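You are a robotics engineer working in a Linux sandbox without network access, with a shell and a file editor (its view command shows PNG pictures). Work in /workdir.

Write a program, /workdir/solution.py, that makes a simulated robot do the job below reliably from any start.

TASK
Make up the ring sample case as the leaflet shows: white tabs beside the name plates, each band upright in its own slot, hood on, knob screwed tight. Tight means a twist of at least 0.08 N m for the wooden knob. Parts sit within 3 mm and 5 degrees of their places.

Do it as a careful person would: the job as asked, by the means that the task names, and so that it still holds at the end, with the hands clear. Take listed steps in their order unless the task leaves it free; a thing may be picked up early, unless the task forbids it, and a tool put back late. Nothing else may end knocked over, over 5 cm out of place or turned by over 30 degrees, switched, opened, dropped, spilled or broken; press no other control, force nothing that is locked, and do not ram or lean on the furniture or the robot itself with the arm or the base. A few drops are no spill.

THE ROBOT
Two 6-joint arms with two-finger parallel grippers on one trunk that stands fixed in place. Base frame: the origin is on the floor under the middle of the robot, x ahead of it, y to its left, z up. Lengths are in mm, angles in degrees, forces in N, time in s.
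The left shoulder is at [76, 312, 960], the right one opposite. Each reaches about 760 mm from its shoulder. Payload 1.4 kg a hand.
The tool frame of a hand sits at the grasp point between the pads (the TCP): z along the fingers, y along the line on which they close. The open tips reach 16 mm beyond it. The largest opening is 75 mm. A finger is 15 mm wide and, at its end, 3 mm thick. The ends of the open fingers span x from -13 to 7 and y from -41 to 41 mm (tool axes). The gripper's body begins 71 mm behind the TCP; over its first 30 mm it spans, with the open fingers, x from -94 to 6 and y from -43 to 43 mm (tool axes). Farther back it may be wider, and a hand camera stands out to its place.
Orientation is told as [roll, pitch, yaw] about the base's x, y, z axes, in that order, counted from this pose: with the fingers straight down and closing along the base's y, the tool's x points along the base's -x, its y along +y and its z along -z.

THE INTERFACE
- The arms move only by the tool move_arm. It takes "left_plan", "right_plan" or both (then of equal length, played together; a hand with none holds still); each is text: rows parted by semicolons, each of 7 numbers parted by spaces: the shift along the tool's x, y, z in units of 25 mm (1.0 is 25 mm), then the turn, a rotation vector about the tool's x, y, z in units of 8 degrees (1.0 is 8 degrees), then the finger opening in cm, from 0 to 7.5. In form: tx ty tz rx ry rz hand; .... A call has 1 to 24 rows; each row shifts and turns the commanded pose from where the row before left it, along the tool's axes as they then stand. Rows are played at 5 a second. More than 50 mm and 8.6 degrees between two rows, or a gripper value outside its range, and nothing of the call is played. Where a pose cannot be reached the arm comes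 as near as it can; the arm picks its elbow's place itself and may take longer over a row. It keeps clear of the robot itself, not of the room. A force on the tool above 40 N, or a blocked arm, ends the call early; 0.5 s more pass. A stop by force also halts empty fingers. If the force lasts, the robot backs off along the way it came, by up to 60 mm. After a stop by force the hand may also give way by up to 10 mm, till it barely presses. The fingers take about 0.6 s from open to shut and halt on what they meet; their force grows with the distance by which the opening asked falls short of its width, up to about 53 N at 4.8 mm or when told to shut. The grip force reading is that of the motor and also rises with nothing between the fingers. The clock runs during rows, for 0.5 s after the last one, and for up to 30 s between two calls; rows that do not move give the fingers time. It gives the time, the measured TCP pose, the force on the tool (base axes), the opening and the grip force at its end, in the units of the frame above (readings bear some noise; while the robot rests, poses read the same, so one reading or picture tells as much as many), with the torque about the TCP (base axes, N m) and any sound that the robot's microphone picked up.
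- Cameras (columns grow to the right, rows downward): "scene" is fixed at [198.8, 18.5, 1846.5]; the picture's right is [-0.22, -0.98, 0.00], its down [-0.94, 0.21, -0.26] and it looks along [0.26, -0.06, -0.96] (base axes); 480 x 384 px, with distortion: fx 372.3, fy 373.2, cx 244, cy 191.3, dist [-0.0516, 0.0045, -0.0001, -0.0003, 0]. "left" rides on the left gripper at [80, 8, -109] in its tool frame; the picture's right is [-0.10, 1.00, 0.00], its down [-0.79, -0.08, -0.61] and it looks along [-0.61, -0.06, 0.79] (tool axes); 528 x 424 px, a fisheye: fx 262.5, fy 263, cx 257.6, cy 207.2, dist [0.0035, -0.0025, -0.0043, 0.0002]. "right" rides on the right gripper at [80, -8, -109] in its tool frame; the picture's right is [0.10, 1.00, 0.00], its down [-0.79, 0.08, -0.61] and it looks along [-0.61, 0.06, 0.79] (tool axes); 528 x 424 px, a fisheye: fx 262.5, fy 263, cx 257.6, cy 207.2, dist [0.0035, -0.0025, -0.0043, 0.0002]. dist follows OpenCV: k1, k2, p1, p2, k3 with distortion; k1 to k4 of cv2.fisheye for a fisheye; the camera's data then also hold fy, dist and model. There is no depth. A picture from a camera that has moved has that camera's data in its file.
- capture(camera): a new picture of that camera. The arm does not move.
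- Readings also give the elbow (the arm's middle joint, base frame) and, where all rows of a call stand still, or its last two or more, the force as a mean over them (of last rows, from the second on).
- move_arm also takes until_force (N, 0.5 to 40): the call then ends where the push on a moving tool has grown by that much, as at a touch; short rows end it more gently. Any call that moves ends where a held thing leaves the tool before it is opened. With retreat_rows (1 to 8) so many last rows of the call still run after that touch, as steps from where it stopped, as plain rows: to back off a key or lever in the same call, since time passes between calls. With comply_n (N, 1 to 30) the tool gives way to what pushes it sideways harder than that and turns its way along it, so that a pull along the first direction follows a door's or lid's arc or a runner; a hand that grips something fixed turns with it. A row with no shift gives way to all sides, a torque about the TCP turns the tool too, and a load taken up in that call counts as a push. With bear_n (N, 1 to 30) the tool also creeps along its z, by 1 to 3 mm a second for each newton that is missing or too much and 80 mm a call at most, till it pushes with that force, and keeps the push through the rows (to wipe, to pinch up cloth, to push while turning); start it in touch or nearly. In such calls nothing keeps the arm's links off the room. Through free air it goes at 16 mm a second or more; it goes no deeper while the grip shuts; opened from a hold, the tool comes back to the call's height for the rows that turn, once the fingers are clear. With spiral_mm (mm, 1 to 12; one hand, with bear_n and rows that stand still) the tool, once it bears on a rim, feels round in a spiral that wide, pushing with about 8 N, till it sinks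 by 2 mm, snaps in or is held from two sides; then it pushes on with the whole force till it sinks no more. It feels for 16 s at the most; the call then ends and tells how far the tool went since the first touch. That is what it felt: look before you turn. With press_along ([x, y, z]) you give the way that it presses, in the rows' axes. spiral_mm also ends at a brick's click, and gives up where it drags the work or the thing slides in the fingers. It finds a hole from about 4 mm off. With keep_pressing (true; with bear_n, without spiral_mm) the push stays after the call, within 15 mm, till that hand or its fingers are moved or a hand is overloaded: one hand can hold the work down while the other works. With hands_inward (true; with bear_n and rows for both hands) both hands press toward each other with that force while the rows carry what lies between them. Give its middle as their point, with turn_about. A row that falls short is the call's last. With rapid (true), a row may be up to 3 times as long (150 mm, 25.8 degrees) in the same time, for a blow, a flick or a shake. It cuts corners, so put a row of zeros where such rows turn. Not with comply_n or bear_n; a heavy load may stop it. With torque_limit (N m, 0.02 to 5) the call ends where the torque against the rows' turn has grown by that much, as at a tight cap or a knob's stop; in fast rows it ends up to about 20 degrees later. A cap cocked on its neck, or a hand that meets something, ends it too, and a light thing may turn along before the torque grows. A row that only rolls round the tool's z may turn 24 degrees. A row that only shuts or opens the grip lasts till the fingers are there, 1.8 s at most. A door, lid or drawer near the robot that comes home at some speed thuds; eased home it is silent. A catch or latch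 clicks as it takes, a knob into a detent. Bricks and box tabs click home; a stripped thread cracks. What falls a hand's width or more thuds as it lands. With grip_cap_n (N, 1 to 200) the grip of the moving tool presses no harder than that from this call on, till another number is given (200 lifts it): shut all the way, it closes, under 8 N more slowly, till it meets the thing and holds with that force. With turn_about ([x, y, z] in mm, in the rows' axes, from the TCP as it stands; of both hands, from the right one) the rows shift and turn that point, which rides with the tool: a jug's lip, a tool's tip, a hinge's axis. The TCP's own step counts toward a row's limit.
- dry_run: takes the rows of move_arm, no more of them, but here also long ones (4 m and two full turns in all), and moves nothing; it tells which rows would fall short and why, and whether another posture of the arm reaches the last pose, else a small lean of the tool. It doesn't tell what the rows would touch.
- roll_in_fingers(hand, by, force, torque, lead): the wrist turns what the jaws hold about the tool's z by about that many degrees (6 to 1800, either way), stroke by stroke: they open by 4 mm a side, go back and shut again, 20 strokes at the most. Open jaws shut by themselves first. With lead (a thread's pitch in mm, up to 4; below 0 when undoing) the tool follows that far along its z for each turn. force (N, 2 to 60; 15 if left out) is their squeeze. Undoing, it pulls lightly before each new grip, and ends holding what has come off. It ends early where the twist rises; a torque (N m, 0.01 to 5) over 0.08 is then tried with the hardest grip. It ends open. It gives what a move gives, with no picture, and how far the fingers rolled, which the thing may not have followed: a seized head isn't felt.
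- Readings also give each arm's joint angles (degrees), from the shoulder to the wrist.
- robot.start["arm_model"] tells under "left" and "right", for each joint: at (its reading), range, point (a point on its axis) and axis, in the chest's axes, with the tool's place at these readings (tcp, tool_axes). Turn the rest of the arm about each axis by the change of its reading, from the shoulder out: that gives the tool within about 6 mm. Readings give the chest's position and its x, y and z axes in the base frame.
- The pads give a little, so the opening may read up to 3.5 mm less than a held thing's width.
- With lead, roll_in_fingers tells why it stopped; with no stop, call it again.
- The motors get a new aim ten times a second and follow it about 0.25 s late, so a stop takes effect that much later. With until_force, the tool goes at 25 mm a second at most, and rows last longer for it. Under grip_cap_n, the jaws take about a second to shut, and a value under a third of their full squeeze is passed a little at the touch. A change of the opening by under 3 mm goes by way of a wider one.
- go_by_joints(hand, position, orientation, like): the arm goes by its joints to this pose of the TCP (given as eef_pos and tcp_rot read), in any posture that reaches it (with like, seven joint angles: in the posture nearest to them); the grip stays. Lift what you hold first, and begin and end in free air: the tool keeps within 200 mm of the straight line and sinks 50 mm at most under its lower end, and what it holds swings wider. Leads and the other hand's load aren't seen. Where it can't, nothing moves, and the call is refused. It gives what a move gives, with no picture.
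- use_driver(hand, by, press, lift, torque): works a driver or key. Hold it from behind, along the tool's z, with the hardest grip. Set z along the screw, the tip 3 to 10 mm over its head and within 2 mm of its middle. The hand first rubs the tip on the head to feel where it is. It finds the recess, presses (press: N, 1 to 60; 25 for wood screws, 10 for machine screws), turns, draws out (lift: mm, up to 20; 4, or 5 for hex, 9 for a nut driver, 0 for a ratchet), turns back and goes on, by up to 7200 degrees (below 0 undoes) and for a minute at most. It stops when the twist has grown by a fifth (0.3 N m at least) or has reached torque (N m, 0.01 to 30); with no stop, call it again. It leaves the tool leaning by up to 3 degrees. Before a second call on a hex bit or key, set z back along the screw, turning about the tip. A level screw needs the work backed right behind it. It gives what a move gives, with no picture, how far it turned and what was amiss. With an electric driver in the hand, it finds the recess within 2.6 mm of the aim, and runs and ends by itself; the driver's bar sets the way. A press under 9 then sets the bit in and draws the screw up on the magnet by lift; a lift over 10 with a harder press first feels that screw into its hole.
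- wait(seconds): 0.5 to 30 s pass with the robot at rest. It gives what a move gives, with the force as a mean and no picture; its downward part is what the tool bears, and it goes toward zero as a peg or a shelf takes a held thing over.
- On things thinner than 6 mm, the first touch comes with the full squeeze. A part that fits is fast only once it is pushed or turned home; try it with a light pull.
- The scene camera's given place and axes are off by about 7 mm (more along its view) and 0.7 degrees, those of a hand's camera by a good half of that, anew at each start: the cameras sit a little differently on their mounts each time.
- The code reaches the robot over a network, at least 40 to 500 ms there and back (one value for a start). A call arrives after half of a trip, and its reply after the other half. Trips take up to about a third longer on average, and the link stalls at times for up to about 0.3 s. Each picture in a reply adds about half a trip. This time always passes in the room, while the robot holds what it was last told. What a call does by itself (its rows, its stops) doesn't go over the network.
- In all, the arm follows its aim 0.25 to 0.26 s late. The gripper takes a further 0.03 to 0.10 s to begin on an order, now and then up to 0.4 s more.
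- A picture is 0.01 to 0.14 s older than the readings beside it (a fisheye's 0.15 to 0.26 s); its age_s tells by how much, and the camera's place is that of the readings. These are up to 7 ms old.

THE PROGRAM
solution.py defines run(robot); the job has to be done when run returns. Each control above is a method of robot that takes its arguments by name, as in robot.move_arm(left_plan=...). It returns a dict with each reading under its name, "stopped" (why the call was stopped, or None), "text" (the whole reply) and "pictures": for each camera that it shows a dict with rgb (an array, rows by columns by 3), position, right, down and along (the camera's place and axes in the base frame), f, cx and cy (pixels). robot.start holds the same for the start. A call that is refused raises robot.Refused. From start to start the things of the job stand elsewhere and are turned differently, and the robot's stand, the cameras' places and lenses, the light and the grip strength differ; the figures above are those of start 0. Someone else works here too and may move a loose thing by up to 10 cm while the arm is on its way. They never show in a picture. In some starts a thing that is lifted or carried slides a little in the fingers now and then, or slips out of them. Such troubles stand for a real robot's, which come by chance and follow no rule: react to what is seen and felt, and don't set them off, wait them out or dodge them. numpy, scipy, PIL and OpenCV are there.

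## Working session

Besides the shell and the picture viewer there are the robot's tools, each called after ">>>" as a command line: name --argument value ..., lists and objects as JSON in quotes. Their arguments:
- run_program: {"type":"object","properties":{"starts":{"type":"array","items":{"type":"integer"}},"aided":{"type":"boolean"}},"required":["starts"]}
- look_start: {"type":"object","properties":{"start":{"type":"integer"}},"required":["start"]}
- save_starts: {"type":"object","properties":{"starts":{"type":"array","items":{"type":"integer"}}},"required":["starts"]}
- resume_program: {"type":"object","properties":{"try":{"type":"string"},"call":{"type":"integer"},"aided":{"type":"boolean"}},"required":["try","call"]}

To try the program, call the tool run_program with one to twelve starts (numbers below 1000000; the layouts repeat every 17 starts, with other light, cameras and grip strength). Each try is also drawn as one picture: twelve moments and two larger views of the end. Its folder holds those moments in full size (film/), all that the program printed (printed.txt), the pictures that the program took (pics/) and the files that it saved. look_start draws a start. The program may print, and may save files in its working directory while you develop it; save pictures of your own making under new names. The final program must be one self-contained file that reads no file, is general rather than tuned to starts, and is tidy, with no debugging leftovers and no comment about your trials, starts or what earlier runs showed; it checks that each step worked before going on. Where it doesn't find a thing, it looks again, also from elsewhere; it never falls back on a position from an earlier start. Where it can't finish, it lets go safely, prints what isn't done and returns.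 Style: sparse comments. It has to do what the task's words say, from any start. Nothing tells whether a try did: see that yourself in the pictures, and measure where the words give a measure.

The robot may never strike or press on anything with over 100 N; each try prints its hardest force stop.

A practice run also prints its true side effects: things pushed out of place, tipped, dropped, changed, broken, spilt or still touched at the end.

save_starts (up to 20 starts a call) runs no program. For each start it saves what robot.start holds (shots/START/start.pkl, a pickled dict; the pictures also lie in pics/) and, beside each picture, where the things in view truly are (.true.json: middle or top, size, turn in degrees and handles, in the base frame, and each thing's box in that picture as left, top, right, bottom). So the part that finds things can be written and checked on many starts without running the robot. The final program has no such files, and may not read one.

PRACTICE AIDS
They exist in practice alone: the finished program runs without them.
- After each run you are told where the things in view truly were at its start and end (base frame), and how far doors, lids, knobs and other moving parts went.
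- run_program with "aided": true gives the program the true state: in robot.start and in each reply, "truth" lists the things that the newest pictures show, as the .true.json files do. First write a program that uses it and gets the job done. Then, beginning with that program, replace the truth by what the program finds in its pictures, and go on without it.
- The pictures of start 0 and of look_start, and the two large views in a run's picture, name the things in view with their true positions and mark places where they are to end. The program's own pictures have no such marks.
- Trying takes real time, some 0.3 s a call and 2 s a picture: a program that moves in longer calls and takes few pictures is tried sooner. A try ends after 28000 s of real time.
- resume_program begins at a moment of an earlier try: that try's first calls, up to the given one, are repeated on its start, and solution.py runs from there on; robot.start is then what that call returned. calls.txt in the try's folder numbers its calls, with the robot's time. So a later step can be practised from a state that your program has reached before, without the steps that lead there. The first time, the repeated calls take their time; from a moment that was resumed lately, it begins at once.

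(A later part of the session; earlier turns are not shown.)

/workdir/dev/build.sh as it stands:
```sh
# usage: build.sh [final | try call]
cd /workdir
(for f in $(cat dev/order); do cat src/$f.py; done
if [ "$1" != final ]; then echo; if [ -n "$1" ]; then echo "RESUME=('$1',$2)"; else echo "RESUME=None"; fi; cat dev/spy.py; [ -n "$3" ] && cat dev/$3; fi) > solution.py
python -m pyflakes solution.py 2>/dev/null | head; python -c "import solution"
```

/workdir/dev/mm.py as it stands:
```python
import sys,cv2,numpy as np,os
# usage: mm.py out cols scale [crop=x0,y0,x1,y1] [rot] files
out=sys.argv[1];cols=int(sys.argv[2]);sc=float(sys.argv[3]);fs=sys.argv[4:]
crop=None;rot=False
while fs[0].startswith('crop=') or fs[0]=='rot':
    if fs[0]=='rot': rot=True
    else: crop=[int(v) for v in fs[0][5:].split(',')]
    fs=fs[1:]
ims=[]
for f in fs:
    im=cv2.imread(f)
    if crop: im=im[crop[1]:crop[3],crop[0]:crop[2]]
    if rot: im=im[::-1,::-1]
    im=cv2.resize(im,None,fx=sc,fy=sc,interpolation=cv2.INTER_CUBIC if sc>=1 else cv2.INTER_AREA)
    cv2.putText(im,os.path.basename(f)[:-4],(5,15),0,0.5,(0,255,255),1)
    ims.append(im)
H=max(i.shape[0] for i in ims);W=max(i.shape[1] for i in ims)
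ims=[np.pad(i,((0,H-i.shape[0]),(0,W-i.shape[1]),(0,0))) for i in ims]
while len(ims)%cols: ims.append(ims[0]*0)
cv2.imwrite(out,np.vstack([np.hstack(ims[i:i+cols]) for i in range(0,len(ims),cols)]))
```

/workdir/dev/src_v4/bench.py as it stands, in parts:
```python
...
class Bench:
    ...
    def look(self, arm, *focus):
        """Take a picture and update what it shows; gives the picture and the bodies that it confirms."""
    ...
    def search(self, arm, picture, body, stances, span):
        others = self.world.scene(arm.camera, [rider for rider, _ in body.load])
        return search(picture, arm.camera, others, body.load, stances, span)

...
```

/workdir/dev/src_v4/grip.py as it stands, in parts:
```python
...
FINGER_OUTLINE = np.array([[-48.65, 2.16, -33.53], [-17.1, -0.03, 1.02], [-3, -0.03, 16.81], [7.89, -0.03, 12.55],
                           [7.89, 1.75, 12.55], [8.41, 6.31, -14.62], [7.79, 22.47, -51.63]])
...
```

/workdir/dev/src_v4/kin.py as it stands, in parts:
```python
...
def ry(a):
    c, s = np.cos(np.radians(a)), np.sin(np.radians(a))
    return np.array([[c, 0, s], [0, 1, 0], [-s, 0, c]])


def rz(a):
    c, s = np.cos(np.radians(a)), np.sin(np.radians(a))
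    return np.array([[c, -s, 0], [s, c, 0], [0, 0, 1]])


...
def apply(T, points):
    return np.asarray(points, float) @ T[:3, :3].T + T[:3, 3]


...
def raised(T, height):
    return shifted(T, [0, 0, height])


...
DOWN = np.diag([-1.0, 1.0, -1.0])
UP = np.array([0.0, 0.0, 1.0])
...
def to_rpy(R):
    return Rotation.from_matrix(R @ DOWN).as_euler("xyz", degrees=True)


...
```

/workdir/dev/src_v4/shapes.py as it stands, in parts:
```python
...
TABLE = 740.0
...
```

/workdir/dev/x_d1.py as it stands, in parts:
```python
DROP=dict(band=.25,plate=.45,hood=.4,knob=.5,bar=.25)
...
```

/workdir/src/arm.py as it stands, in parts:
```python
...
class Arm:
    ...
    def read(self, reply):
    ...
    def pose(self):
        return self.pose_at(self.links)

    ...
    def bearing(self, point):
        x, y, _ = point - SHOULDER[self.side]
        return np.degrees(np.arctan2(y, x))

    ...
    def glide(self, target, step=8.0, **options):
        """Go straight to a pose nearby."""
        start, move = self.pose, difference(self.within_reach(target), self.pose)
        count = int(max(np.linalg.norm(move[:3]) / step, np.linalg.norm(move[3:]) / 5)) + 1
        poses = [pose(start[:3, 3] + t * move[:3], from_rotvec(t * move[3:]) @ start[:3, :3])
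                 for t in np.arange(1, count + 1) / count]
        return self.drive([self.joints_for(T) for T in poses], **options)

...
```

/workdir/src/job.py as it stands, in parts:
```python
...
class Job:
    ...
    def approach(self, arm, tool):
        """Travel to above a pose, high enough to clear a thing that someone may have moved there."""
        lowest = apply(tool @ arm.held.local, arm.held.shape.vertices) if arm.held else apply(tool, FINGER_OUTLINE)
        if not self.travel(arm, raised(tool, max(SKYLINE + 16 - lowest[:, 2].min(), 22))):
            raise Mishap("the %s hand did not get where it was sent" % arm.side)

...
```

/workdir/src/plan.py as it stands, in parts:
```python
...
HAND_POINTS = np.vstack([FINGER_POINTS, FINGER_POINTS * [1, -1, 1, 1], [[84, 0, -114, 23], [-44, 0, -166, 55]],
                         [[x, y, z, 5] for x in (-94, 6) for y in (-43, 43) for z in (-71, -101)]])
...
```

>>> run_program --starts '[88,90,91,93,94,96,97,98]' --aided true

```text
start 88: the program ran to its end; ended at 3068 s after 1513 calls; force stops 0; side effects: none; picture: runs/028_start88/film.png
truly, at the start (base frame, mm): wooden case base middle [498.0, -17.0, 750.0], turned 1.0 degrees; blue velvet bar middle [489.0, 358.0, 750.0], turned 4.0 degrees; rose gold name plate middle [548.0, -378.0, 760.0], turned -95.0 degrees; narrow rose gold band middle [514.0, 205.0, 756.0], turned -94.0 degrees; medium rose gold band middle [602.0, 256.0, 756.0], turned -94.0 degrees; wide rose gold band middle [551.0, 144.0, 756.0], turned -94.0 degrees; red velvet bar middle [366.0, 266.0, 750.0], turned 24.0 degrees; yellow gold name plate middle [557.0, -282.0, 760.0], turned -95.0 degrees; medium yellow gold band middle [556.0, 202.0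, 756.0], turned -94.0 degrees; wide yellow gold band middle [518.0, 263.0, 756.0], turned -94.0 degrees; green velvet bar middle [325.0, 147.0, 750.0], turned 37.0 degrees; white gold name plate middle [553.0, -330.0, 760.0], turned -95.0 degrees; medium white gold band middle [509.0, 147.0, 756.0], turned -94.0 degrees; wide white gold band middle [598.0, 199.0, 756.0], turned -94.0 degrees; clear hood middle [387.0, -234.0, 768.0], turned 160.0 degrees; wooden knob middle [568.0, -140.0, 752.0], turned 89.0 degrees
truly, at the end (base frame, mm): wooden case base middle [500.0, -15.0, 750.0], turned 1.0 degrees; blue velvet bar middle [519.0, -62.0, 762.0], turned 1.0 degrees; rose gold name plate middle [436.0, -64.0, 766.0], turned -179.0 degrees; narrow rose gold band middle [479.0, -64.0, 774.0], turned -89.0 degrees; medium rose gold band middle [519.0, -62.0, 774.0], turned -89.0 degrees; wide rose gold band middle [559.0, -60.0, 774.0], turned 91.0 degrees; red velvet bar middle [518.0, -14.0, 762.0], turned 1.0 degrees; yellow gold name plate middle [434.0, -17.0, 766.0], turned 2.0 degrees; narrow yellow gold band middle [586.0, 129.0, 755.0], turned -82.0 degrees; medium yellow gold band middle [518.0, -15.0, 773.0], turned 91.0 degrees; wide yellow gold band middle [558.0, -13.0, 774.0], turned -89.0 degrees; green velvet bar middle [518.0, 32.0, 762.0], turned 2.0 degrees; white gold name plate middle [433.0, 30.0, 766.0], turned -178.0 degrees; medium white gold band middle [513.0, 146.0, 757.0], turned -95.0 degrees; wide white gold band middle [602.0, 195.0, 756.0], turned -96.0 degrees; clear hood middle [387.0, -234.0, 768.0], turned 160.0 degrees

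start 90: the program ran to its end; ended at 2919 s after 1311 calls; force stops 0; side effects: none; picture: runs/028_start90/film.png
truly, at the start (base frame, mm): wooden case base middle [351.0, 24.0, 750.0], turned 156.0 degrees; blue velvet bar middle [296.0, 236.0, 750.0], turned -84.0 degrees; rose gold name plate middle [562.0, -208.0, 760.0], turned -86.0 degrees; medium rose gold band middle [536.0, 303.0, 756.0], turned -87.0 degrees; wide rose gold band middle [500.0, 185.0, 756.0], turned -87.0 degrees; red velvet bar middle [544.0, 377.0, 750.0], turned 165.0 degrees; yellow gold name plate middle [555.0, -112.0, 760.0], turned -86.0 degrees; medium yellow gold band middle [497.0, 243.0, 756.0], turned -87.0 degrees; wide yellow gold band middle [452.0, 299.0, 756.0], turned -87.0 degrees; green velvet bar middle [390.0, 296.0, 750.0], turned -79.0 degrees; white gold name plate middle [559.0, -160.0, 760.0], turned -86.0 degrees; narrow white gold band middle [494.0, 301.0, 756.0], turned -87.0 degrees; medium white gold band middle [458.0, 183.0, 756.0], turned -87.0 degrees; wide white gold band middle [539.0, 245.0, 756.0], turned -87.0 degrees; clear hood middle [305.0, -229.0, 768.0], turned 69.0 degrees; wooden knob middle [464.0, -152.0, 752.0], turned 24.0 degrees
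truly, at the end (base frame, mm): wooden case base middle [352.0, 24.0, 750.0], turned 156.0 degrees; blue velvet bar middle [353.0, 74.0, 762.0], turned 155.0 degrees; rose gold name plate middle [430.0, 39.0, 766.0], turned 156.0 degrees; narrow rose gold band middle [389.0, 58.0, 774.0], turned 66.0 degrees; medium rose gold band middle [352.0, 74.0, 774.0], turned 65.0 degrees; wide rose gold band middle [317.0, 92.0, 774.0], turned 65.0 degrees; red velvet bar middle [334.0, 33.0, 762.0], turned 156.0 degrees; yellow gold name plate middle [411.0, -3.0, 766.0], turned -25.0 degrees; narrow yellow gold band middle [370.0, 15.0, 773.0], turned 66.0 degrees; medium yellow gold band middle [334.0, 33.0, 774.0], turned -114.0 degrees; wide yellow gold band middle [298.0, 50.0, 774.0], turned -114.0 degrees; green velvet bar middle [314.0, -11.0, 762.0], turned 156.0 degrees; white gold name plate middle [392.0, -46.0, 766.0], turned -25.0 degrees; narrow white gold band middle [351.0, -27.0, 773.0], turned -115.0 degrees; medium white gold band middle [314.0, -10.0, 773.0], turned -114.0 degrees; wide white gold band middle [278.0, 6.0, 774.0], turned -114.0 degrees

start 91: the program ran to its end; ended at 2116 s after 1070 calls; force stops 0; side effects: none; picture: runs/028_start91/film.png
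truly, at the start (base frame, mm): wooden case base middle [360.0, 136.0, 750.0], turned 178.0 degrees; blue velvet bar middle [295.0, 299.0, 750.0], turned -48.0 degrees; rose gold name plate middle [498.0, -161.0, 760.0], turned -77.0 degrees; narrow rose gold band middle [420.0, 382.0, 756.0], turned -88.0 degrees; medium rose gold band middle [501.0, 443.0, 756.0], turned -88.0 degrees; wide rose gold band middle [464.0, 326.0, 756.0], turned -88.0 degrees; red velvet bar middle [251.0, 445.0, 750.0], turned -123.0 degrees; yellow gold name plate middle [477.0, -68.0, 760.0], turned -77.0 degrees; medium yellow gold band middle [462.0, 384.0, 756.0], turned -88.0 degrees; wide yellow gold band middle [417.0, 440.0, 756.0], turned -88.0 degrees; green velvet bar middle [411.0, 538.0, 750.0], turned 162.0 degrees; white gold name plate middle [488.0, -114.0, 760.0], turned -77.0 degrees; narrow white gold band middle [459.0, 442.0, 756.0], turned -88.0 degrees; medium white gold band middle [422.0, 324.0, 756.0], turned -88.0 degrees; wide white gold band middle [504.0, 385.0, 756.0], turned -88.0 degrees; clear hood middle [303.0, -139.0, 768.0], turned -81.0 degrees
truly, at the end (base frame, mm): wooden case base middle [361.0, 136.0, 750.0], turned 178.0 degrees; blue velvet bar middle [343.0, 183.0, 762.0], turned 178.0 degrees; rose gold name plate middle [427.0, 180.0, 766.0], turned -2.0 degrees; narrow rose gold band middle [383.0, 181.0, 774.0], turned 87.0 degrees; medium rose gold band middle [344.0, 182.0, 774.0], turned 88.0 degrees; wide rose gold band middle [304.0, 184.0, 774.0], turned -92.0 degrees; red velvet bar middle [341.0, 137.0, 762.0], turned 178.0 degrees; yellow gold name plate middle [427.0, 134.0, 766.0], turned -2.0 degrees; narrow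 yellow gold band middle [381.0, 136.0, 774.0], turned -92.0 degrees; medium yellow gold band middle [341.0, 136.0, 774.0], turned -92.0 degrees; wide yellow gold band middle [301.0, 137.0, 774.0], turned 88.0 degrees; green velvet bar middle [340.0, 90.0, 762.0], turned 178.0 degrees; white gold name plate middle [424.0, 87.0, 766.0], turned -3.0 degrees; narrow white gold band middle [380.0, 89.0, 774.0], turned 88.0 degrees; medium white gold band middle [340.0, 89.0, 774.0], turned -92.0 degrees; wide white gold band middle [300.0, 92.0, 774.0], turned -92.0 degrees

start 93: the program ran to its end; ended at 1383 s after 762 calls; force stops 0; side effects: none; picture: runs/028_start93/film.png
truly, at the start (base frame, mm): wooden case base middle [395.0, 105.0, 750.0], turned 74.0 degrees; blue velvet bar middle [383.0, 442.0, 750.0], turned -88.0 degrees; rose gold name plate middle [525.0, -198.0, 760.0], turned -94.0 degrees; narrow rose gold band middle [491.0, 357.0, 756.0], turned -86.0 degrees; medium rose gold band middle [570.0, 421.0, 756.0], turned -86.0 degrees; wide rose gold band middle [537.0, 302.0, 756.0], turned -86.0 degrees; red velvet bar middle [297.0, 443.0, 750.0], turned 72.0 degrees; yellow gold name plate middle [532.0, -102.0, 760.0], turned -94.0 degrees; medium yellow gold band middle [533.0, 360.0, 756.0], turned -86.0 degrees; wide yellow gold band middle [487.0, 415.0, 756.0], turned -86.0 degrees; green velvet bar middle [381.0, 302.0, 750.0], turned -96.0 degrees; white gold name plate middle [528.0, -150.0, 760.0], turned -94.0 degrees; narrow white gold band middle [529.0, 418.0, 756.0], turned -86.0 degrees; medium white gold band middle [495.0, 299.0, 756.0], turned -86.0 degrees; wide white gold band middle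 [575.0, 363.0, 756.0], turned -86.0 degrees; clear hood middle [367.0, -161.0, 768.0], turned 83.0 degrees
truly, at the end (base frame, mm): wooden case base middle [395.0, 105.0, 750.0], turned 74.0 degrees; blue velvet bar middle [446.0, 110.0, 762.0], turned 74.0 degrees; rose gold name plate middle [423.0, 29.0, 766.0], turned -106.0 degrees; narrow rose gold band middle [434.0, 72.0, 773.0], turned -16.0 degrees; medium rose gold band middle [447.0, 109.0, 773.0], turned -16.0 degrees; wide rose gold band middle [457.0, 149.0, 774.0], turned -16.0 degrees; red velvet bar middle [401.0, 123.0, 762.0], turned 74.0 degrees; yellow gold name plate middle [377.0, 42.0, 766.0], turned -106.0 degrees; narrow yellow gold band middle [390.0, 85.0, 773.0], turned 164.0 degrees; wide yellow gold band middle [412.0, 161.0, 773.0], turned 164.0 degrees; green velvet bar middle [355.0, 136.0, 762.0], turned 74.0 degrees; white gold name plate middle [332.0, 55.0, 766.0], turned -106.0 degrees; narrow white gold band middle [345.0, 97.0, 774.0], turned -16.0 degrees; medium white gold band middle [355.0, 136.0, 774.0], turned -16.0 degrees; wide white gold band middle [367.0, 174.0, 774.0], turned -16.0 degrees; clear hood middle [395.0, 104.0, 780.0], turned -106.0 degrees

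start 94: the program ran to its end; ended at 1744 s after 806 calls; force stops 0; side effects: none; picture: runs/028_start94/film.png
truly, at the start (base frame, mm): wooden case base middle [393.0, -49.0, 750.0], turned -167.0 degrees; blue velvet bar middle [412.0, 232.0, 750.0], turned 46.0 degrees; rose gold name plate middle [553.0, -383.0, 760.0], turned -79.0 degrees; narrow rose gold band middle [510.0, 165.0, 756.0], turned -82.0 degrees; medium rose gold band middle [584.0, 235.0, 756.0], turned -82.0 degrees; wide rose gold band middle [560.0, 114.0, 756.0], turned -82.0 degrees; red velvet bar middle [366.0, 99.0, 750.0], turned -4.0 degrees; yellow gold name plate middle [535.0, -288.0, 760.0], turned -79.0 degrees; medium yellow gold band middle [551.0, 171.0, 756.0], turned -82.0 degrees; wide yellow gold band middle [501.0, 223.0, 756.0], turned -82.0 degrees; green velvet bar middle [443.0, 425.0, 750.0], turned -56.0 degrees; white gold name plate middle [544.0, -336.0, 760.0], turned -79.0 degrees; medium white gold band middle [518.0, 108.0, 756.0], turned -82.0 degrees; wide white gold band middle [593.0, 178.0, 756.0], turned -82.0 degrees; clear hood middle [397.0, -296.0, 768.0], turned -85.0 degrees; wooden knob middle [601.0, 31.0, 752.0], turned 137.0 degrees
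truly, at the end (base frame, mm): wooden case base middle [394.0, -49.0, 750.0], turned -167.0 degrees; blue velvet bar middle [366.0, -7.0, 762.0], turned -167.0 degrees; rose gold name plate middle [447.0, 11.0, 766.0], turned 12.0 degrees; narrow rose gold band middle [405.0, 1.0, 773.0], turned -78.0 degrees; medium rose gold band middle [366.0, -6.0, 773.0], turned -76.0 degrees; wide rose gold band middle [328.0, -17.0, 774.0], turned -77.0 degrees; red velvet bar middle [375.0, -54.0, 762.0], turned -167.0 degrees; yellow gold name plate middle [458.0, -35.0, 766.0], turned 13.0 degrees; narrow yellow gold band middle [414.0, -44.0, 773.0], turned -77.0 degrees; medium yellow gold band middle [375.0, -55.0, 773.0], turned -77.0 degrees; wide yellow gold band middle [336.0, -62.0, 773.0], turned -77.0 degrees; green velvet bar middle [386.0, -99.0, 762.0], turned -167.0 degrees; white gold name plate middle [468.0, -81.0, 766.0], turned 13.0 degrees; medium white gold band middle [671.0, 117.0, 750.0], turned -157.0 degrees; wide white gold band middle [348.0, -108.0, 774.0], turned -77.0 degrees; clear hood middle [397.0, -296.0, 768.0], turned -85.0 degrees

start 96: the program ran to its end; ended at 2525 s after 1270 calls; force stops 0; side effects: none; picture: runs/028_start96/film.png
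truly, at the start (base frame, mm): wooden case base middle [417.0, 71.0, 750.0], turned -99.0 degrees; blue velvet bar middle [373.0, 305.0, 750.0], turned -90.0 degrees; rose gold name plate middle [542.0, -231.0, 760.0], turned -104.0 degrees; wide rose gold band middle [548.0, 230.0, 756.0], turned -88.0 degrees; red velvet bar middle [313.0, 266.0, 750.0], turned -88.0 degrees; yellow gold name plate middle [565.0, -138.0, 760.0], turned -104.0 degrees; wide yellow gold band middle [502.0, 344.0, 756.0], turned -88.0 degrees; green velvet bar middle [430.0, 288.0, 750.0], turned 95.0 degrees; white gold name plate middle [554.0, -184.0, 760.0], turned -104.0 degrees; medium white gold band middle [506.0, 228.0, 756.0], turned -88.0 degrees; wide white gold band middle [588.0, 289.0, 756.0], turned -88.0 degrees; clear hood middle [393.0, -207.0, 768.0], turned -108.0 degrees; wooden knob middle [556.0, 76.0, 752.0], turned 126.0 degrees; slotted strip middle [554.0, -184.0, 747.0], turned -104.0 degrees; black drying rack middle [546.0, 288.0, 747.0], turned -88.0 degrees
truly, at the end (base frame, mm): wooden case base middle [416.0, 71.0, 750.0], turned -99.0 degrees; blue velvet bar middle [367.0, 59.0, 762.0], turned -99.0 degrees; rose gold name plate middle [380.0, 141.0, 767.0], turned -99.0 degrees; narrow rose gold band middle [375.0, 98.0, 774.0], turned -9.0 degrees; medium rose gold band middle [368.0, 58.0, 774.0], turned -10.0 degrees; wide rose gold band middle [362.0, 19.0, 774.0], turned 170.0 degrees; red velvet bar middle [414.0, 52.0, 762.0], turned -99.0 degrees; yellow gold name plate middle [426.0, 135.0, 766.0], turned -100.0 degrees; narrow yellow gold band middle [421.0, 92.0, 773.0], turned -9.0 degrees; medium yellow gold band middle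 [414.0, 51.0, 774.0], turned 170.0 degrees; wide yellow gold band middle [408.0, 12.0, 774.0], turned 171.0 degrees; green velvet bar middle [460.0, 44.0, 762.0], turned -99.0 degrees; white gold name plate middle [473.0, 128.0, 766.0], turned -99.0 degrees; narrow white gold band middle [606.0, 60.0, 741.0], turned 125.0 degrees; medium white gold band middle [460.0, 44.0, 774.0], turned -9.0 degrees; wide white gold band middle [453.0, 5.0, 774.0], turned -9.0 degrees
truly, parts that move: mailer left inner wall turns from 90 (shut) to 0 (open) degrees: 0 at the start, 0 to 0 on the way, 0 at the end

start 97: the program ran to its end; ended at 2276 s after 1138 calls; force stops 0; side effects: none; picture: runs/028_start97/film.png
truly, at the start (base frame, mm): wooden case base middle [440.0, -23.0, 750.0], turned 164.0 degrees; blue velvet bar middle [331.0, 240.0, 750.0], turned -90.0 degrees; rose gold name plate middle [479.0, -332.0, 760.0], turned -124.0 degrees; narrow rose gold band middle [400.0, 241.0, 756.0], turned -96.0 degrees; medium rose gold band middle [490.0, 290.0, 756.0], turned -96.0 degrees; wide rose gold band middle [436.0, 179.0, 756.0], turned -96.0 degrees; red velvet bar middle [259.0, 176.0, 750.0], turned 95.0 degrees; yellow gold name plate middle [533.0, -253.0, 760.0], turned -124.0 degrees; narrow yellow gold band middle [478.0, 174.0, 756.0], turned -96.0 degrees; medium yellow gold band middle [442.0, 236.0, 756.0], turned -96.0 degrees; wide yellow gold band middle [406.0, 298.0, 756.0], turned -96.0 degrees; green velvet bar middle [250.0, 31.0, 750.0], turned -85.0 degrees; white gold name plate middle [506.0, -292.0, 760.0], turned -124.0 degrees; narrow white gold band middle [448.0, 294.0, 756.0], turned -96.0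 degrees; medium white gold band middle [395.0, 183.0, 756.0], turned -96.0 degrees; wide white gold band middle [484.0, 232.0, 756.0], turned -96.0 degrees
truly, at the end (base frame, mm): wooden case base middle [440.0, -24.0, 750.0], turned 163.0 degrees; blue velvet bar middle [435.0, 27.0, 762.0], turned 164.0 degrees; rose gold name plate middle [515.0, 3.0, 766.0], turned 163.0 degrees; narrow rose gold band middle [473.0, 16.0, 774.0], turned -106.0 degrees; medium rose gold band middle [434.0, 26.0, 773.0], turned -106.0 degrees; wide rose gold band middle [396.0, 38.0, 774.0], turned -106.0 degrees; red velvet bar middle [421.0, -18.0, 762.0], turned 163.0 degrees; yellow gold name plate middle [502.0, -43.0, 766.0], turned 163.0 degrees; narrow yellow gold band middle [460.0, -28.0, 774.0], turned -107.0 degrees; medium yellow gold band middle [421.0, -19.0, 774.0], turned -106.0 degrees; wide yellow gold band middle [383.0, -7.0, 774.0], turned -107.0 degrees; green velvet bar middle [408.0, -64.0, 762.0], turned 164.0 degrees; white gold name plate middle [489.0, -88.0, 766.0], turned 163.0 degrees; narrow white gold band middle [447.0, -74.0, 774.0], turned -106.0 degrees; medium white gold band middle [408.0, -63.0, 774.0], turned 74.0 degrees; wide white gold band middle [369.0, -52.0, 774.0], turned -106.0 degrees

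start 98: the program ran to its end; ended at 1971 s after 1011 calls; force stops 0; side effects: none; picture: runs/028_start98/film.png
truly, at the start (base frame, mm): wooden case base middle [438.0, -14.0, 750.0], turned -89.0 degrees; blue velvet bar middle [376.0, 375.0, 750.0], turned 10.0 degrees; rose gold name plate middle [459.0, -357.0, 760.0], turned -105.0 degrees; narrow rose gold band middle [440.0, 192.0, 756.0], turned -87.0 degrees; medium rose gold band middle [522.0, 254.0, 756.0], turned -87.0 degrees; wide rose gold band middle [485.0, 136.0, 756.0], turned -87.0 degrees; red velvet bar middle [275.0, 245.0, 750.0], turned 156.0 degrees; yellow gold name plate middle [484.0, -264.0, 760.0], turned -105.0 degrees; narrow yellow gold band middle [527.0, 138.0, 756.0], turned -87.0 degrees; medium yellow gold band middle [482.0, 194.0, 756.0], turned -87.0 degrees; wide yellow gold band middle [438.0, 250.0, 756.0], turned -87.0 degrees; green velvet bar middle [378.0, 209.0, 750.0], turned -95.0 degrees; white gold name plate middle [472.0, -310.0, 760.0], turned -105.0 degrees; narrow white gold band middle [480.0, 252.0, 756.0], turned -87.0 degrees; medium white gold band middle [443.0, 134.0, 756.0], turned -87.0 degrees; wide white gold band middle [524.0, 196.0, 756.0], turned -87.0 degrees
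truly, at the end (base frame, mm): wooden case base middle [445.0, -16.0, 750.0], turned -83.0 degrees; blue velvet bar middle [400.0, -40.0, 762.0], turned -83.0 degrees; rose gold name plate middle [459.0, -357.0, 760.0], turned -105.0 degrees; narrow rose gold band middle [440.0, 192.0, 756.0], turned -87.0 degrees; medium rose gold band middle [522.0, 254.0, 756.0], turned -87.0 degrees; wide rose gold band middle [485.0, 136.0, 756.0], turned -87.0 degrees; red velvet bar middle [446.0, -35.0, 762.0], turned -83.0 degrees; yellow gold name plate middle [484.0, -264.0, 760.0], turned -105.0 degrees; narrow yellow gold band middle [527.0, 138.0, 756.0], turned -87.0 degrees; medium yellow gold band middle [482.0, 194.0, 756.0], turned -87.0 degrees; wide yellow gold band middle [438.0, 250.0, 756.0], turned -87.0 degrees; green velvet bar middle [494.0, -29.0, 762.0], turned -83.0 degrees; white gold name plate middle [483.0, 55.0, 766.0], turned -81.0 degrees; narrow white gold band middle [480.0, 252.0, 756.0], turned -87.0 degrees; medium white gold band middle [443.0, 134.0, 756.0], turned -87.0 degrees; wide white gold band middle [524.0, 196.0, 756.0], turned -87.0 degrees
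```

```bash
cd /workdir; cat > dev/sum.sh <<'E'
for d in /workdir/runs/$1_*; do echo "== $(basename $d)"; grep -E "Trying|Stopped|Traceback|Error|END|INJECT|REFUSED|slide|felt 0" $d/out.txt | sed 's/ gold//g; s/Trying again: the/-/; s/ out of the fingers//; s/INJECTED DROP of/DROP/' | cut -c1-90 | uniq -c | sed 's/^ *1 //; s/^ *//' | tr '\n' ';' | cut -c1-${2:-900}; echo; done
E
sh dev/sum.sh 028
```

```text
== 028_start88
DROP green bar;DROP red bar;- red bar slipped;DROP wide rose band;- wide rose band slipped;3 - hand did not come to rest at the wide rose band;DROP wide yellow band;- wide yellow band slipped;DROP narrow yellow band;- narrow yellow band slipped;27 - hand did not come to rest at the narrow yellow band;Stopped: the narrow yellow band could not be put in its place. Not done: narrow yellow ban;END 1513 cpu 712;

== 028_start90
DROP white plate;- white plate slipped;DROP rose plate;- rose plate slipped;16 - hand did not come to rest at the rose plate;DROP narrow yellow band;- narrow yellow band slipped;- fingers felt 5.6 mm instead of the wide white band;DROP hood;- hood slipped;DROP knob;- knob slipped;felt 0.268;felt 0.263;END 1311 cpu 354;

== 028_start91
DROP green bar;- green bar slipped;DROP red bar;- red bar slipped;DROP white plate;- white plate slipped;DROP yellow plate;DROP wide yellow band;- wide yellow band slipped;- hand did not come to rest at the wide yellow band;- fingers felt 5.6 mm instead of the wide white band;DROP medium white band;- medium white band slipped;DROP knob;- knob slipped;felt 0.315;felt 0.375;END 1070 cpu 308;

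== 028_start93
DROP yellow plate;DROP wide yellow band;- wide yellow band slipped;DROP medium yellow band;- medium yellow band slipped;DROP knob;felt 0.300;felt 0.365;END 762 cpu 101;

== 028_start94
DROP yellow plate;- yellow plate slipped;DROP medium rose band;DROP wide yellow band;- wide yellow band slipped;DROP narrow yellow band;DROP wide white band;- wide white band slipped;DROP medium white band;- medium white band slipped;Stopped: the medium white band was not found. Not done: medium white band, narrow white ba;END 806 cpu 196;

== 028_start96
- green bar was not where it had been;DROP red bar;- red bar slipped;DROP blue bar;- blue bar slipped;DROP yellow plate;DROP rose plate;- rose plate slipped;DROP wide rose band;- wide rose band slipped;- fingers felt 14.2 mm instead of the wide rose band;- fingers felt 5.6 mm instead of the wide white band;DROP narrow white band;- narrow white band slipped;3 - fingers felt 0.3 mm instead of the narrow white band;4 - hand did not come to rest at the narrow white band;- fingers felt 0.3 mm instead of the narrow white band;7 - hand did not come to rest at the narrow white band;3 - fingers felt 0.3 mm instead of the narrow white band;2 - hand did not come to rest at the narrow white band;Stopped: the narrow white band could not be put in its place. Not done: narrow white band,;END 1270 cpu 461;

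== 028_start97
DROP green bar;- green bar slipped;DROP yellow plate;- yellow plate slipped;DROP medium white band;- medium white band slipped;DROP narrow white band;DROP hood;- hood slipped;DROP knob;- knob slipped;felt 0.365;felt 0.368;END 1138 cpu 215;

== 028_start98
DROP white plate;11 - hand did not come to rest at the white plate;slide [  0.    0.  -50.1] [ 30. -52.   0.];- base was not where it had been;Stopped: the white plate could not be put in its place. Not done: white plate, yellow plat;END 1011 cpu 276;
```

```bash
cd /workdir/runs; f(){ grep -m$3 -B$4 "$2" 028_start$1/out.txt | tail -$5 | cut -c1-165; echo; }; f 88 "rest at the narrow yellow" 2 7 14; f 90 "rest at the rose" 2 7 13; f 96 "instead of the narrow white" 1 7 8;  f 96 "rest at the narrow white" 1 5 6; f 98 "rest at the white" 1 22 23
```

```text
   pose 2 [583.3 128.4 755.5] up [0. 1. 0.] clarity 0.68 
 look 1093 l corr [0.7 0.4 0.8] base:0.38 rack:0.26 gbar:0.21 rbar:0.42 bbar:0.58
   pose 3 [583.5 128.4 755.5] up [0. 1. 0.] clarity 0.67 
  plan left w 21 DETOUR at [583.5 128.4 755.5] rpy [  0.   40.  101.1] lean -11.2 room -0.3 cpu 13
 look 1096 l corr [ 0.1 -0.3 -0.2] base:0.39 gbar:0.30 rbar:0.51 bbar:0.22 nyband:0.54
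 look 1099 l corr [ 0.2 -0.7  0.6] base:0.40 gbar:0.32 rbar:0.53 nyband:0.46
   settle False 8 [-3.6  1.8 -7.4 -0.   1.1  0.2] -> [-2.7  1.1 -5.8 -0.1  0.5  0.5]
Trying again: the hand did not come to rest at the narrow yellow gold band
  plan left w 21 DETOUR at [583.1 128.3 755.9] rpy [ -0.1  40.  101.1] lean -11.3 room 0.1 cpu 10
 look 1111 l corr [ 0.1 -0.2  0.4] base:0.39 gbar:0.30 rbar:0.49 bbar:0.21 nyband:0.51
 look 1114 l corr [ 0.4  0.3 -0.1] base:0.41 gbar:0.33 rbar:0.54 nyband:0.40
   settle False 8 [-1.7  0.8 -6.3  0.   0.6  0. ] -> [-1.9  1.  -6.1  0.2  0.4  0.2]
Trying again: the hand did not come to rest at the narrow yellow gold band

   pose 2 [448.6 -41.5 742. ] up [0. 1. 0.] clarity 0.85 
 look 252 r corr [-0.2  0.5  0.6] base:0.68 gbar:0.89 rbar:0.89 bbar:0.75 strip:0.69 knob:0.71
   pose 3 [449.5 -41.3 742. ] up [0. 1. 0.] clarity 0.85 
  plan left w 30 DETOUR at [449.5 -41.3 742. ] rpy [  0.  -20.  -64.8] lean -12.3 room -0.5 cpu 5
 look 256 l corr [ 1.1  1.4 -1.2] base:0.35 gbar:0.78 rbar:0.80 rplate:0.16
 look 260 l corr [-0.2 -0.2 -0.2] base:0.47 gbar:0.72 rbar:0.49 rplate:0.18
   settle False 8 [-3.1  4.9 -8.   1.   1.1  0.1] -> [-4.6  3.8 -4.9  0.6  1.1 -0.2]
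Trying again: the hand did not come to rest at the rose gold plate
  plan right w 30 DETOUR at [449.5 -41.3 742. ] rpy [  0.    0.  115.1] lean -11.4 room -0.6 cpu 5
 look 274 r corr [-0.   0.7 -0.6] base:0.69 gbar:0.86 bbar:0.83 hood:0.88 knob:0.61 rplate:0.43
 look 277 r corr [0.1 0.9 0. ] base:0.57 gbar:0.85 hood:0.78 knob:0.53 rplate:0.46
   settle False 8 [-2.7 -0.3 -7.1 -0.2  0.   1.1] -> [-3.4 -0.2 -5.5 -0.  -0.4  0.4]
Trying again: the hand did not come to rest at the rose gold plate

   pose 3 [652.5  45.6 741.5] up [0. 1. 0.] clarity 0.47 
  plan right w 21 DETOUR at [652.5  45.6 741.5] rpy [  0.  -50.   33.9] lean -1.1 room -1.5 cpu 8
   resync moved [-0.   0.2 -2.4  0.8  0.  -0. ]
 look 776 r corr [ 0.6 -0.1 -0.2] knob:0.56 nwband:0.75
 look 779 r corr [ 0.3 -0.5  0.3] knob:0.68 nwband:0.59
   settle True 8 [ -5.2  -3.5 -15.8  -1.4   1.   -0. ] -> [-1.1 -0.8 -1.8 -0.6 -0.3 -0.4]
   grip 0.0 0.1 q [32.8 83.  30.4 18.   0.1  1.5]
Trying again: the fingers felt 0.3 mm instead of the narrow white gold band

   pose 3 [636.   46.3 741.5] up [0. 1. 0.] clarity 0.49 
  plan right w 21 DETOUR at [636.   46.3 741.5] rpy [  0.  -50.   39.3] lean -4.0 room -1.5 cpu 9
 look 877 r corr [ 0.3 -0.2  0.7] knob:0.61 nwband:0.80
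 look 881 r corr [-0.2  0.4 -1.1] base:0.40 knob:0.70 nwband:0.66
   settle False 8 [-1.  -0.4 -3.6 -0.3  1.2 -0.1] -> [-1.3 -1.  -3.2 -0.4  1.6  0.1]
Trying again: the hand did not come to rest at the narrow white gold band

     rel [-0.  -0.9  9.5 -2.5  0.3 -0. ]
   settle False 8 [-0.6  0.1  0.2 -0.3 -2.5  0. ] -> [-0.4 -0.1 -0.5 -0.2 -2.6 -0. ]
     enc0 [-0.2 -1.1 10.1 -2.6  0.3  0. ]
     enc1 [-0.1 -0.8  9.2 -0.2 -0.5 -0.1]
 look 534 l corr [-0.1  0.1  0.2] base:0.56 rack:0.31 gbar:0.73 rbar:0.82 bbar:0.84 wplate:0.42 held [ 1.1  4.6 -4.3 16.1 -1.2 -1.1] gap 29.2
     rel [-0.2 -1.3  9.6 -0.7 -0.3 -0.2]
   # 536 move_arm ['the left tool went since the first touch: [0.1, 0.1, -1.0]']
 look 538 l corr [0.6 1.  0.5] base:0.53 rack:0.26 gbar:0.68 rbar:0.79 bbar:0.75 wplate:0.17 held [ 1.1  4.6 -4.3 16.1 -1.2 -1.1] gap 29.2
     rel [ 6.6 11.2 10.   8.3 -4.2 -0. ]
  stop [304.  24. 740.] up [0. 0. 1.] rpy [  -1.5  -26.3 -114.5]
 look 542 l corr [-0.5  0.5 -0.3] base:0.61 gbar:0.79 rbar:0.81 bbar:0.88 wplate:0.37 held [ 1.2  4.8 -4.2 17.8 -1.5 -1.2] gap 29.2
 look 544 l corr [-0.5  0.   0.2] base:0.47 rbar:0.74 bbar:0.85 wplate:0.35 held [ 1.2  4.9 -4.3 18.4 -1.8 -1.4] gap 29.2
 look 554 l corr [-0.7 -0.1  0.2] base:0.76 rack:0.44 gbar:0.40 rbar:0.66 bbar:0.66
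 look 558 l corr [-0.5 -0.5 -0.4] base:0.54 gbar:0.82 rbar:0.90 bbar:0.87 hood:0.54
   pose 2 [295.9  17.1 742. ] up [0. 1. 0.] clarity 0.91 
 look 561 l corr [-0.2  0.2 -0.6] base:0.74 rack:0.42 gbar:0.61 rbar:0.75 bbar:0.70
   pose 3 [296.4  17.4 742. ] up [0. 1. 0.] clarity 0.91 
   # 562 dry_run ['every row is in reach']
  plan left w 30 direct at [296.4  17.4 742. ] rpy [  -0.    40.  -128.1] lean -11.9 room 0.1 cpu 7
 look 565 l corr [ 0.4 -0.4 -0.9] base:0.70 gbar:0.75 rbar:0.81 bbar:0.80 wplate:0.68
 look 568 l corr [0.5 0.1 0.1] base:0.65 gbar:0.73 rbar:0.75 bbar:0.81 wplate:0.66
   settle False 8 [-0.2  1.4 -8.1  0.1 -0.2  0.3] -> [-0.1  1.6 -8.3 -0.4 -0.3  0.4]
Trying again: the hand did not come to rest at the white gold plate
```

```bash
cd /workdir/runs; python ../dev/mm.py ../dev/a.png 3 0.48 028_start88/o1099.jpg 028_start90/o0277.jpg 028_start96/o0779.jpg 028_start98/o0568.jpg 028_start98/o0544.jpg 028_start98/o0534.jpg
```

```text
(no output)
```

View /workdir/dev/a.png

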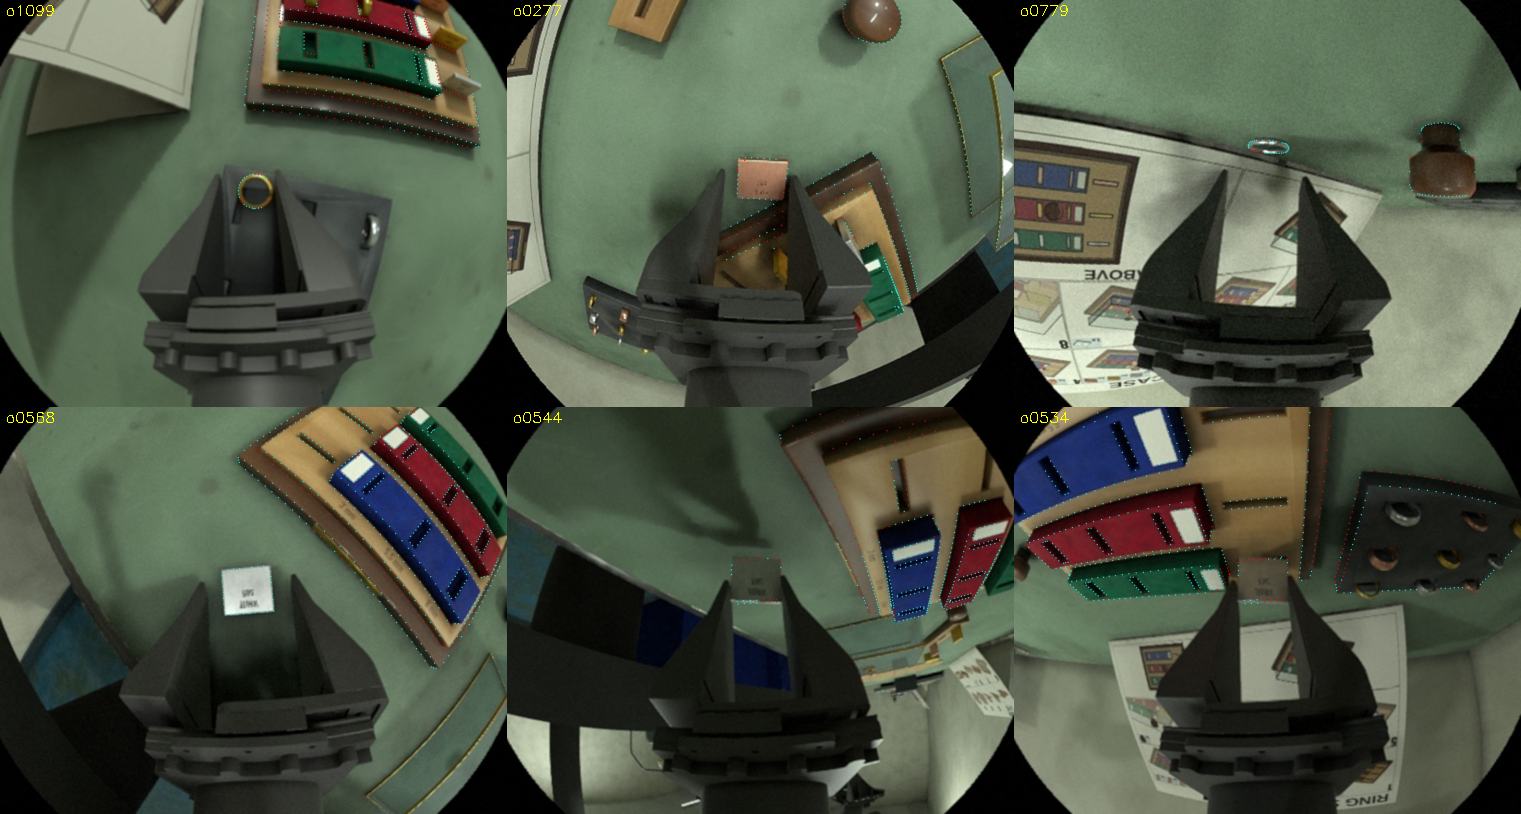

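```bash
cd /workdir/dev; cat > ew.py <<'E'
import sys,re,glob
from collections import Counter
for f in sorted(glob.glob('/workdir/runs/%s*/out.txt'%sys.argv[1])):
    prev=None
    for sec in open(f).read().split('  plan ')[1:]:
        sec=sec.split('=====')[0];h=sec.split('\n')[0].replace('[',' ').replace(']',' ').split()
        if h[2]=='21' or h[2]=='30' and 'plate' in sec and abs(float(h[7])-750)>2:
            g=re.search(r'grip ([\d.]+)',sec);s=re.search(r'settle False.*-> \[(.*)\]\nTry',sec);st=re.search(r'stop .* up \[(.*)\] rpy \[(.*)\]',sec);p=re.findall(r'pose 3 \[(.*)\] up \[(.*)\]',sec);hd=re.findall(r'held \[(.*)\]',sec)
            o=(f.split('/')[3][-3:],h[2],h[3][:3],'z%.0f'%float(h[7]),'p%.0f'%float(h[10]),g and 'g'+g[1],st and 'stop up%s p%s'%(st[1].split()[1],st[2].split()[1]),hd and 'held '+' '.join(hd[-1].split()[:4]),p and g and 'then '+p[0][0].split()[2]+' '+p[0][1].split()[1])
            k=o[:3]+o[4:]
            if k!=prev: print(*[x for x in o if x],s and 'dz'+s[1].split()[2] or '',re.search(r'look (\d+)',sec)[1])
            prev=k
E
python ew.py 028
```

```text
t88 21 DET z744 p-0 dz-4.2 436
t88 21 DET z745 p0 dz-3.4 466
t88 21 DET z745 p0 g20.0 stop up1. p0.4 held -0.4 -0.6 0. 0.1 then 744.1 1.  481
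t88 21 DET z744 p40 g20.0 stop up0. p-49.8 held -0.1 -0.6 -0.1 -0.1 then 750.5 0.  522
t88 21 DET z756 p40 dz-5.8 1096
t88 21 DET z756 p41 dz-7.8 1326
t90 30 DET z742 p-20 dz-4.9 256
t90 30 DET z742 p0 dz-5.5 274
t90 30 DET z741 p29 dz-9.7 290
t90 30 DET z741 p1 dz-4.6 306
t90 30 DET z741 p-21 dz-4.8 322
t90 30 DET z742 p-2 dz-13.5 337
t90 30 DET z742 p1 dz-4.4 353
t90 30 DET z742 p-1 dz-1.9 369
t90 30 DET z742 p-9 g29.2 stop up1. p-9.7 held 0. -0. 0.1 -0.6 then 742. 1.  385
t90 30 dir z742 p40 dz-6.9 426
t90 30 DET z742 p-50 dz-3. 442
t90 30 dir z742 p40 dz-4.9 458
t90 30 DET z742 p-50 g29.0 stop up0. p39.3 held -0. 0.2 -0.3 -0.2 then 754. 0.  557
t91 30 dir z756 p-50 g29.7 held -0. -2.9 -3. -4.5  191
t91 21 DET z758 p40 dz-10.9 454
t91 21 DET z758 p40 g20.5 stop up0. p-49.7 held 0.3 0.8 -0. -0. then 744. 1.  470
t91 21 DET z744 p40 g20.0 stop up0. p-49.7 held 0.5 0.3 -0.8 -0.4 then 750.5 0.  503
t91 21 DET z776 p40 g20.5 stop up0. p-49.1 held -0.9 -0.6 -0.5 0. then 750.6 0.  679
t96 30 dir z770 p0 g29.7 held -0.2 -0.1 -0.1 0.3  148
t96 21 DET z742 p-50 g0.0 then 741.5 1.  776
t96 21 DET z742 p-50 g0.0 then 773.5 0.  809
t96 21 DET z742 p-50 g0.0 then 741.5 1.  852
t96 21 DET z742 p-50 dz-3.2 877
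t96 21 DET z742 p36 dz-7.2 896
t96 21 DET z742 p-46 dz-2.9 916
t96 21 DET z742 p-46 g0.0 then 741.5 1.  948
t96 21 DET z742 p40 dz-14.8 983
t96 21 DET z741 p39 dz-17.8 1076
t96 21 DET z741 p39 g0.0 then 772.8 0.  1109
t96 21 DET z742 p-50 g0.0 then 741.5 1.  1155
t96 21 DET z742 p-50 g0.0 then 772.3 0.  1188
t96 21 DET z742 p-50 dz-3.4 1233
t96 21 DET z742 p27 dz-2.4 1252
t97 21 DET z776 p40 g20.1 stop up0. p-48.7 held -0.1 -1.6 -2.2 0.3 then 750.5 0.  546
t98 30 dir z754 p-10 g29.2 held 0.1 0.3 0.4 1.4 then 774. 0.  310
t98 30 dir z774 p-10 g29.2 stop up0. p-26.3 held 1.2 4.9 -4.3 18.4 then 742. 1.  398
t98 30 dir z742 p40 dz-8.3 565
t98 30 dir z741 p41 dz-9.6 629
t98 30 dir z740 p41 dz-9.6 726
t98 30 DET z742 p-50 g29.2 stop up0. p39.1 held -0.1 -0.3 -0.9 1.7 then 754. 0.  764
t98 30 dir z754 p-10 g29.6 held -0. 0.8 0.9 -0.8  983
```

```bash
cd /workdir; ls runs/028_start98/ck* | sort -V | head -3; cat > dev/x_hi.py <<'E'

def _work(s):
    arm=[a for a in s.arms if a.side=='left'][0]
    P=np.array([300,60,TABLE])
    for pitch in (0,15,25,32,36,40,45,50,-15,-30,-40,-46,-50,-55,-60,-65,0):
        R=rz(arm.bearing(P)+(-60 if pitch>0 else 0))@ry(pitch)@DOWN
        low=-((HAND_POINTS[:,:3]@R.T)[:,2]-HAND_POINTS[:,3]*.6).min()
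        T=pose(P+low*UP,R);arm.opening=45
        s.approach(arm,T);s.bench.look(arm)
        arm.glide(raised(T,10));s.bench.look(arm)
        arm.glide(raised(T,-4),step=1.5,push=1.5);z0=arm.pose[2,3];s.bench.look(arm)
        Q=arm.pose
        print('TOUCH',pitch,to_rpy(Q[:3,:3])[:2],'tcp %.1f %.1f'%(z0-TABLE,Q[2,3]-TABLE),'finger %.1f'%(apply(Q,FINGER_OUTLINE*[1,0,1])[:,2].min()-TABLE),'cam %.1f body %.1f'%tuple(apply(Q,[[84,0,-114],[-94,0,-71]])[:,2]-TABLE),arm.reply['left_contact_force'],arm.reply['left_moment'])
Job.work=_work
E
sh dev/build.sh 028_start98 43 x_hi.py
```

```text
runs/028_start98/ck43.pkl
runs/028_start98/ck83.pkl
runs/028_start98/ck141.pkl
```

```bash
cd /workdir; sed -i 's/^        R=rz(arm.bearing(P)+(-60 if pitch>0 else 0))/        P=np.array([300,60,TABLE] if pitch>0 else [360,150,TABLE]);R=rz(arm.bearing(P)+(-60 if pitch>0 else -25))/' dev/x_hi.py; grep -a "=====" runs/028_start98/out.txt | head -4; sh dev/build.sh 028_start98 141 x_hi.py
```

```text
===== green bar call 43 t 59 cpu 9
===== red bar call 83 t 116 cpu 11
===== blue bar call 141 t 226 cpu 32
===== white gold plate call 178 t 293 cpu 35
```

>>> resume_program --try "028_start98" --call 141

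```text
start 98: the program ran to its end; ended at 432 s after 122 calls; force stops 0; side effects: none; picture: runs/029_start98/film.png
truly, at the start (base frame, mm): wooden case base middle [438.0, -14.0, 750.0], turned -89.0 degrees; blue velvet bar middle [376.0, 375.0, 750.0], turned 10.0 degrees; rose gold name plate middle [459.0, -357.0, 760.0], turned -105.0 degrees; narrow rose gold band middle [440.0, 192.0, 756.0], turned -87.0 degrees; medium rose gold band middle [522.0, 254.0, 756.0], turned -87.0 degrees; wide rose gold band middle [485.0, 136.0, 756.0], turned -87.0 degrees; red velvet bar middle [275.0, 245.0, 750.0], turned 156.0 degrees; yellow gold name plate middle [484.0, -264.0, 760.0], turned -105.0 degrees; narrow yellow gold band middle [527.0, 138.0, 756.0], turned -87.0 degrees; medium yellow gold band middle [482.0, 194.0, 756.0], turned -87.0 degrees; wide yellow gold band middle [438.0, 250.0, 756.0], turned -87.0 degrees; green velvet bar middle [378.0, 209.0, 750.0], turned -95.0 degrees; white gold name plate middle [472.0, -310.0, 760.0], turned -105.0 degrees; narrow white gold band middle [480.0, 252.0, 756.0], turned -87.0 degrees; medium white gold band middle [443.0, 134.0, 756.0], turned -87.0 degrees; wide white gold band middle [524.0, 196.0, 756.0], turned -87.0 degrees
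truly, at the end (base frame, mm): wooden case base middle [438.0, -14.0, 750.0], turned -89.0 degrees; blue velvet bar middle [376.0, 375.0, 750.0], turned 10.0 degrees; rose gold name plate middle [459.0, -357.0, 760.0], turned -105.0 degrees; narrow rose gold band middle [440.0, 192.0, 756.0], turned -87.0 degrees; medium rose gold band middle [522.0, 254.0, 756.0], turned -87.0 degrees; wide rose gold band middle [485.0, 136.0, 756.0], turned -87.0 degrees; red velvet bar middle [438.0, -33.0, 762.0], turned -89.0 degrees; yellow gold name plate middle [484.0, -264.0, 760.0], turned -105.0 degrees; narrow yellow gold band middle [527.0, 138.0, 756.0], turned -87.0 degrees; medium yellow gold band middle [482.0, 194.0, 756.0], turned -87.0 degrees; wide yellow gold band middle [438.0, 250.0, 756.0], turned -87.0 degrees; green velvet bar middle [486.0, -31.0, 762.0], turned -88.0 degrees; white gold name plate middle [472.0, -310.0, 760.0], turned -105.0 degrees; narrow white gold band middle [480.0, 252.0, 756.0], turned -87.0 degrees; wide white gold band middle [524.0, 196.0, 756.0], turned -87.0 degrees; clear hood middle [339.0, -258.0, 768.0], turned -89.0 degrees
```

```bash
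cd /workdir; grep -E "TOUCH|Error|#" runs/029_start98/out.txt | cut -c1-170
```

```text
TOUCH 0 [-0.  -0.5] tcp 17.8 18.1 finger 1.3 cam 131.3 body 90.0 [-1.0, 0.3, 8.5] [-0.06, 0.13, 0.02]
TOUCH 15 [ 0.6 14.5] tcp 19.7 20.1 finger 3.0 cam 151.5 body 65.2 [-1.8, 0.5, 7.2] [0.01, 0.18, 0.0]
TOUCH 25 [ 0.9 24.3] tcp 20.3 20.6 finger 4.1 cam 159.1 body 46.7 [-2.0, 1.8, 8.2] [-0.06, 0.15, 0.02]
TOUCH 32 [ 1.  31.3] tcp 20.0 20.4 finger 4.5 cam 161.4 body 32.2 [-3.2, 2.8, 8.1] [-0.05, 0.12, 0.13]
TOUCH 36 [ 1.2 35.4] tcp 19.8 20.2 finger 4.7 cam 161.7 body 23.5 [-1.4, 2.6, 8.0] [-0.05, 0.11, 0.06]
TOUCH 40 [ 0.6 39.4] tcp 20.6 21.1 finger 6.2 cam 162.5 body 16.3 [-2.6, 5.5, 8.5] [-0.55, 0.31, 0.08]
TOUCH 45 [-0.3 45.4] tcp 30.4 31.0 finger 17.1 cam 170.9 body 14.0 [-3.4, 5.5, 9.9] [-0.87, 0.05, -0.19]
   # 198 move_arm ['the left forearm leant on something, up to 6 N']
TOUCH 50 [ 0.7 49.2] tcp 37.9 38.4 finger 23.5 cam 176.5 body 13.6 [-2.6, 7.6, 6.9] [-0.09, 0.13, -0.16]
   # 200 move_arm ['the left forearm leant on something, up to 5 N']
TOUCH -15 [  0.1 -15. ] tcp 18.3 18.8 finger 3.3 cam 107.2 body 111.6 [-1.1, 1.5, 11.5] [-0.01, 0.24, -0.05]
TOUCH -30 [ -0.2 -30.2] tcp 17.7 18.5 finger 3.7 cam 74.8 body 127.1 [-4.1, 2.7, 13.3] [0.04, 0.18, -0.11]
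TOUCH -40 [ -0.2 -39.3] tcp 16.8 16.8 finger 2.1 cam 51.8 body 131.3 [-8.0, 5.3, 18.2] [0.3, -0.06, 0.13]
TOUCH -46 [ -0.4 -46.5] tcp 14.9 14.9 finger 0.6 cam 32.6 body 132.0 [-5.0, 4.7, 15.0] [0.01, 0.22, -0.12]
TOUCH -50 [ -0.5 -50.3] tcp 14.3 14.3 finger 0.3 cam 22.4 body 132.0 [-8.3, 4.1, 16.1] [0.31, -0.17, 0.27]
TOUCH -55 [ -0.7 -54.5] tcp 13.4 13.4 finger -0.3 cam 11.3 body 131.2 [-5.0, 4.0, 13.3] [0.24, -0.06, 0.2]
TOUCH -60 [ -1.3 -58.9] tcp 23.8 23.8 finger 10.6 cam 10.7 body 141.0 [-4.1, 0.4, 9.5] [1.19, 0.84, 0.14]
TOUCH -65 [ -1.6 -63.6] tcp 37.0 37.0 finger 24.4 cam 12.4 body 152.8 [-3.4, 2.2, 22.9] [2.73, 2.25, 0.09]
TOUCH 0 [ 0.4 -0.6] tcp 17.9 18.0 finger 1.2 cam 131.0 body 90.0 [-2.8, 2.3, 7.4] [-0.08, 0.1, 0.02]
```

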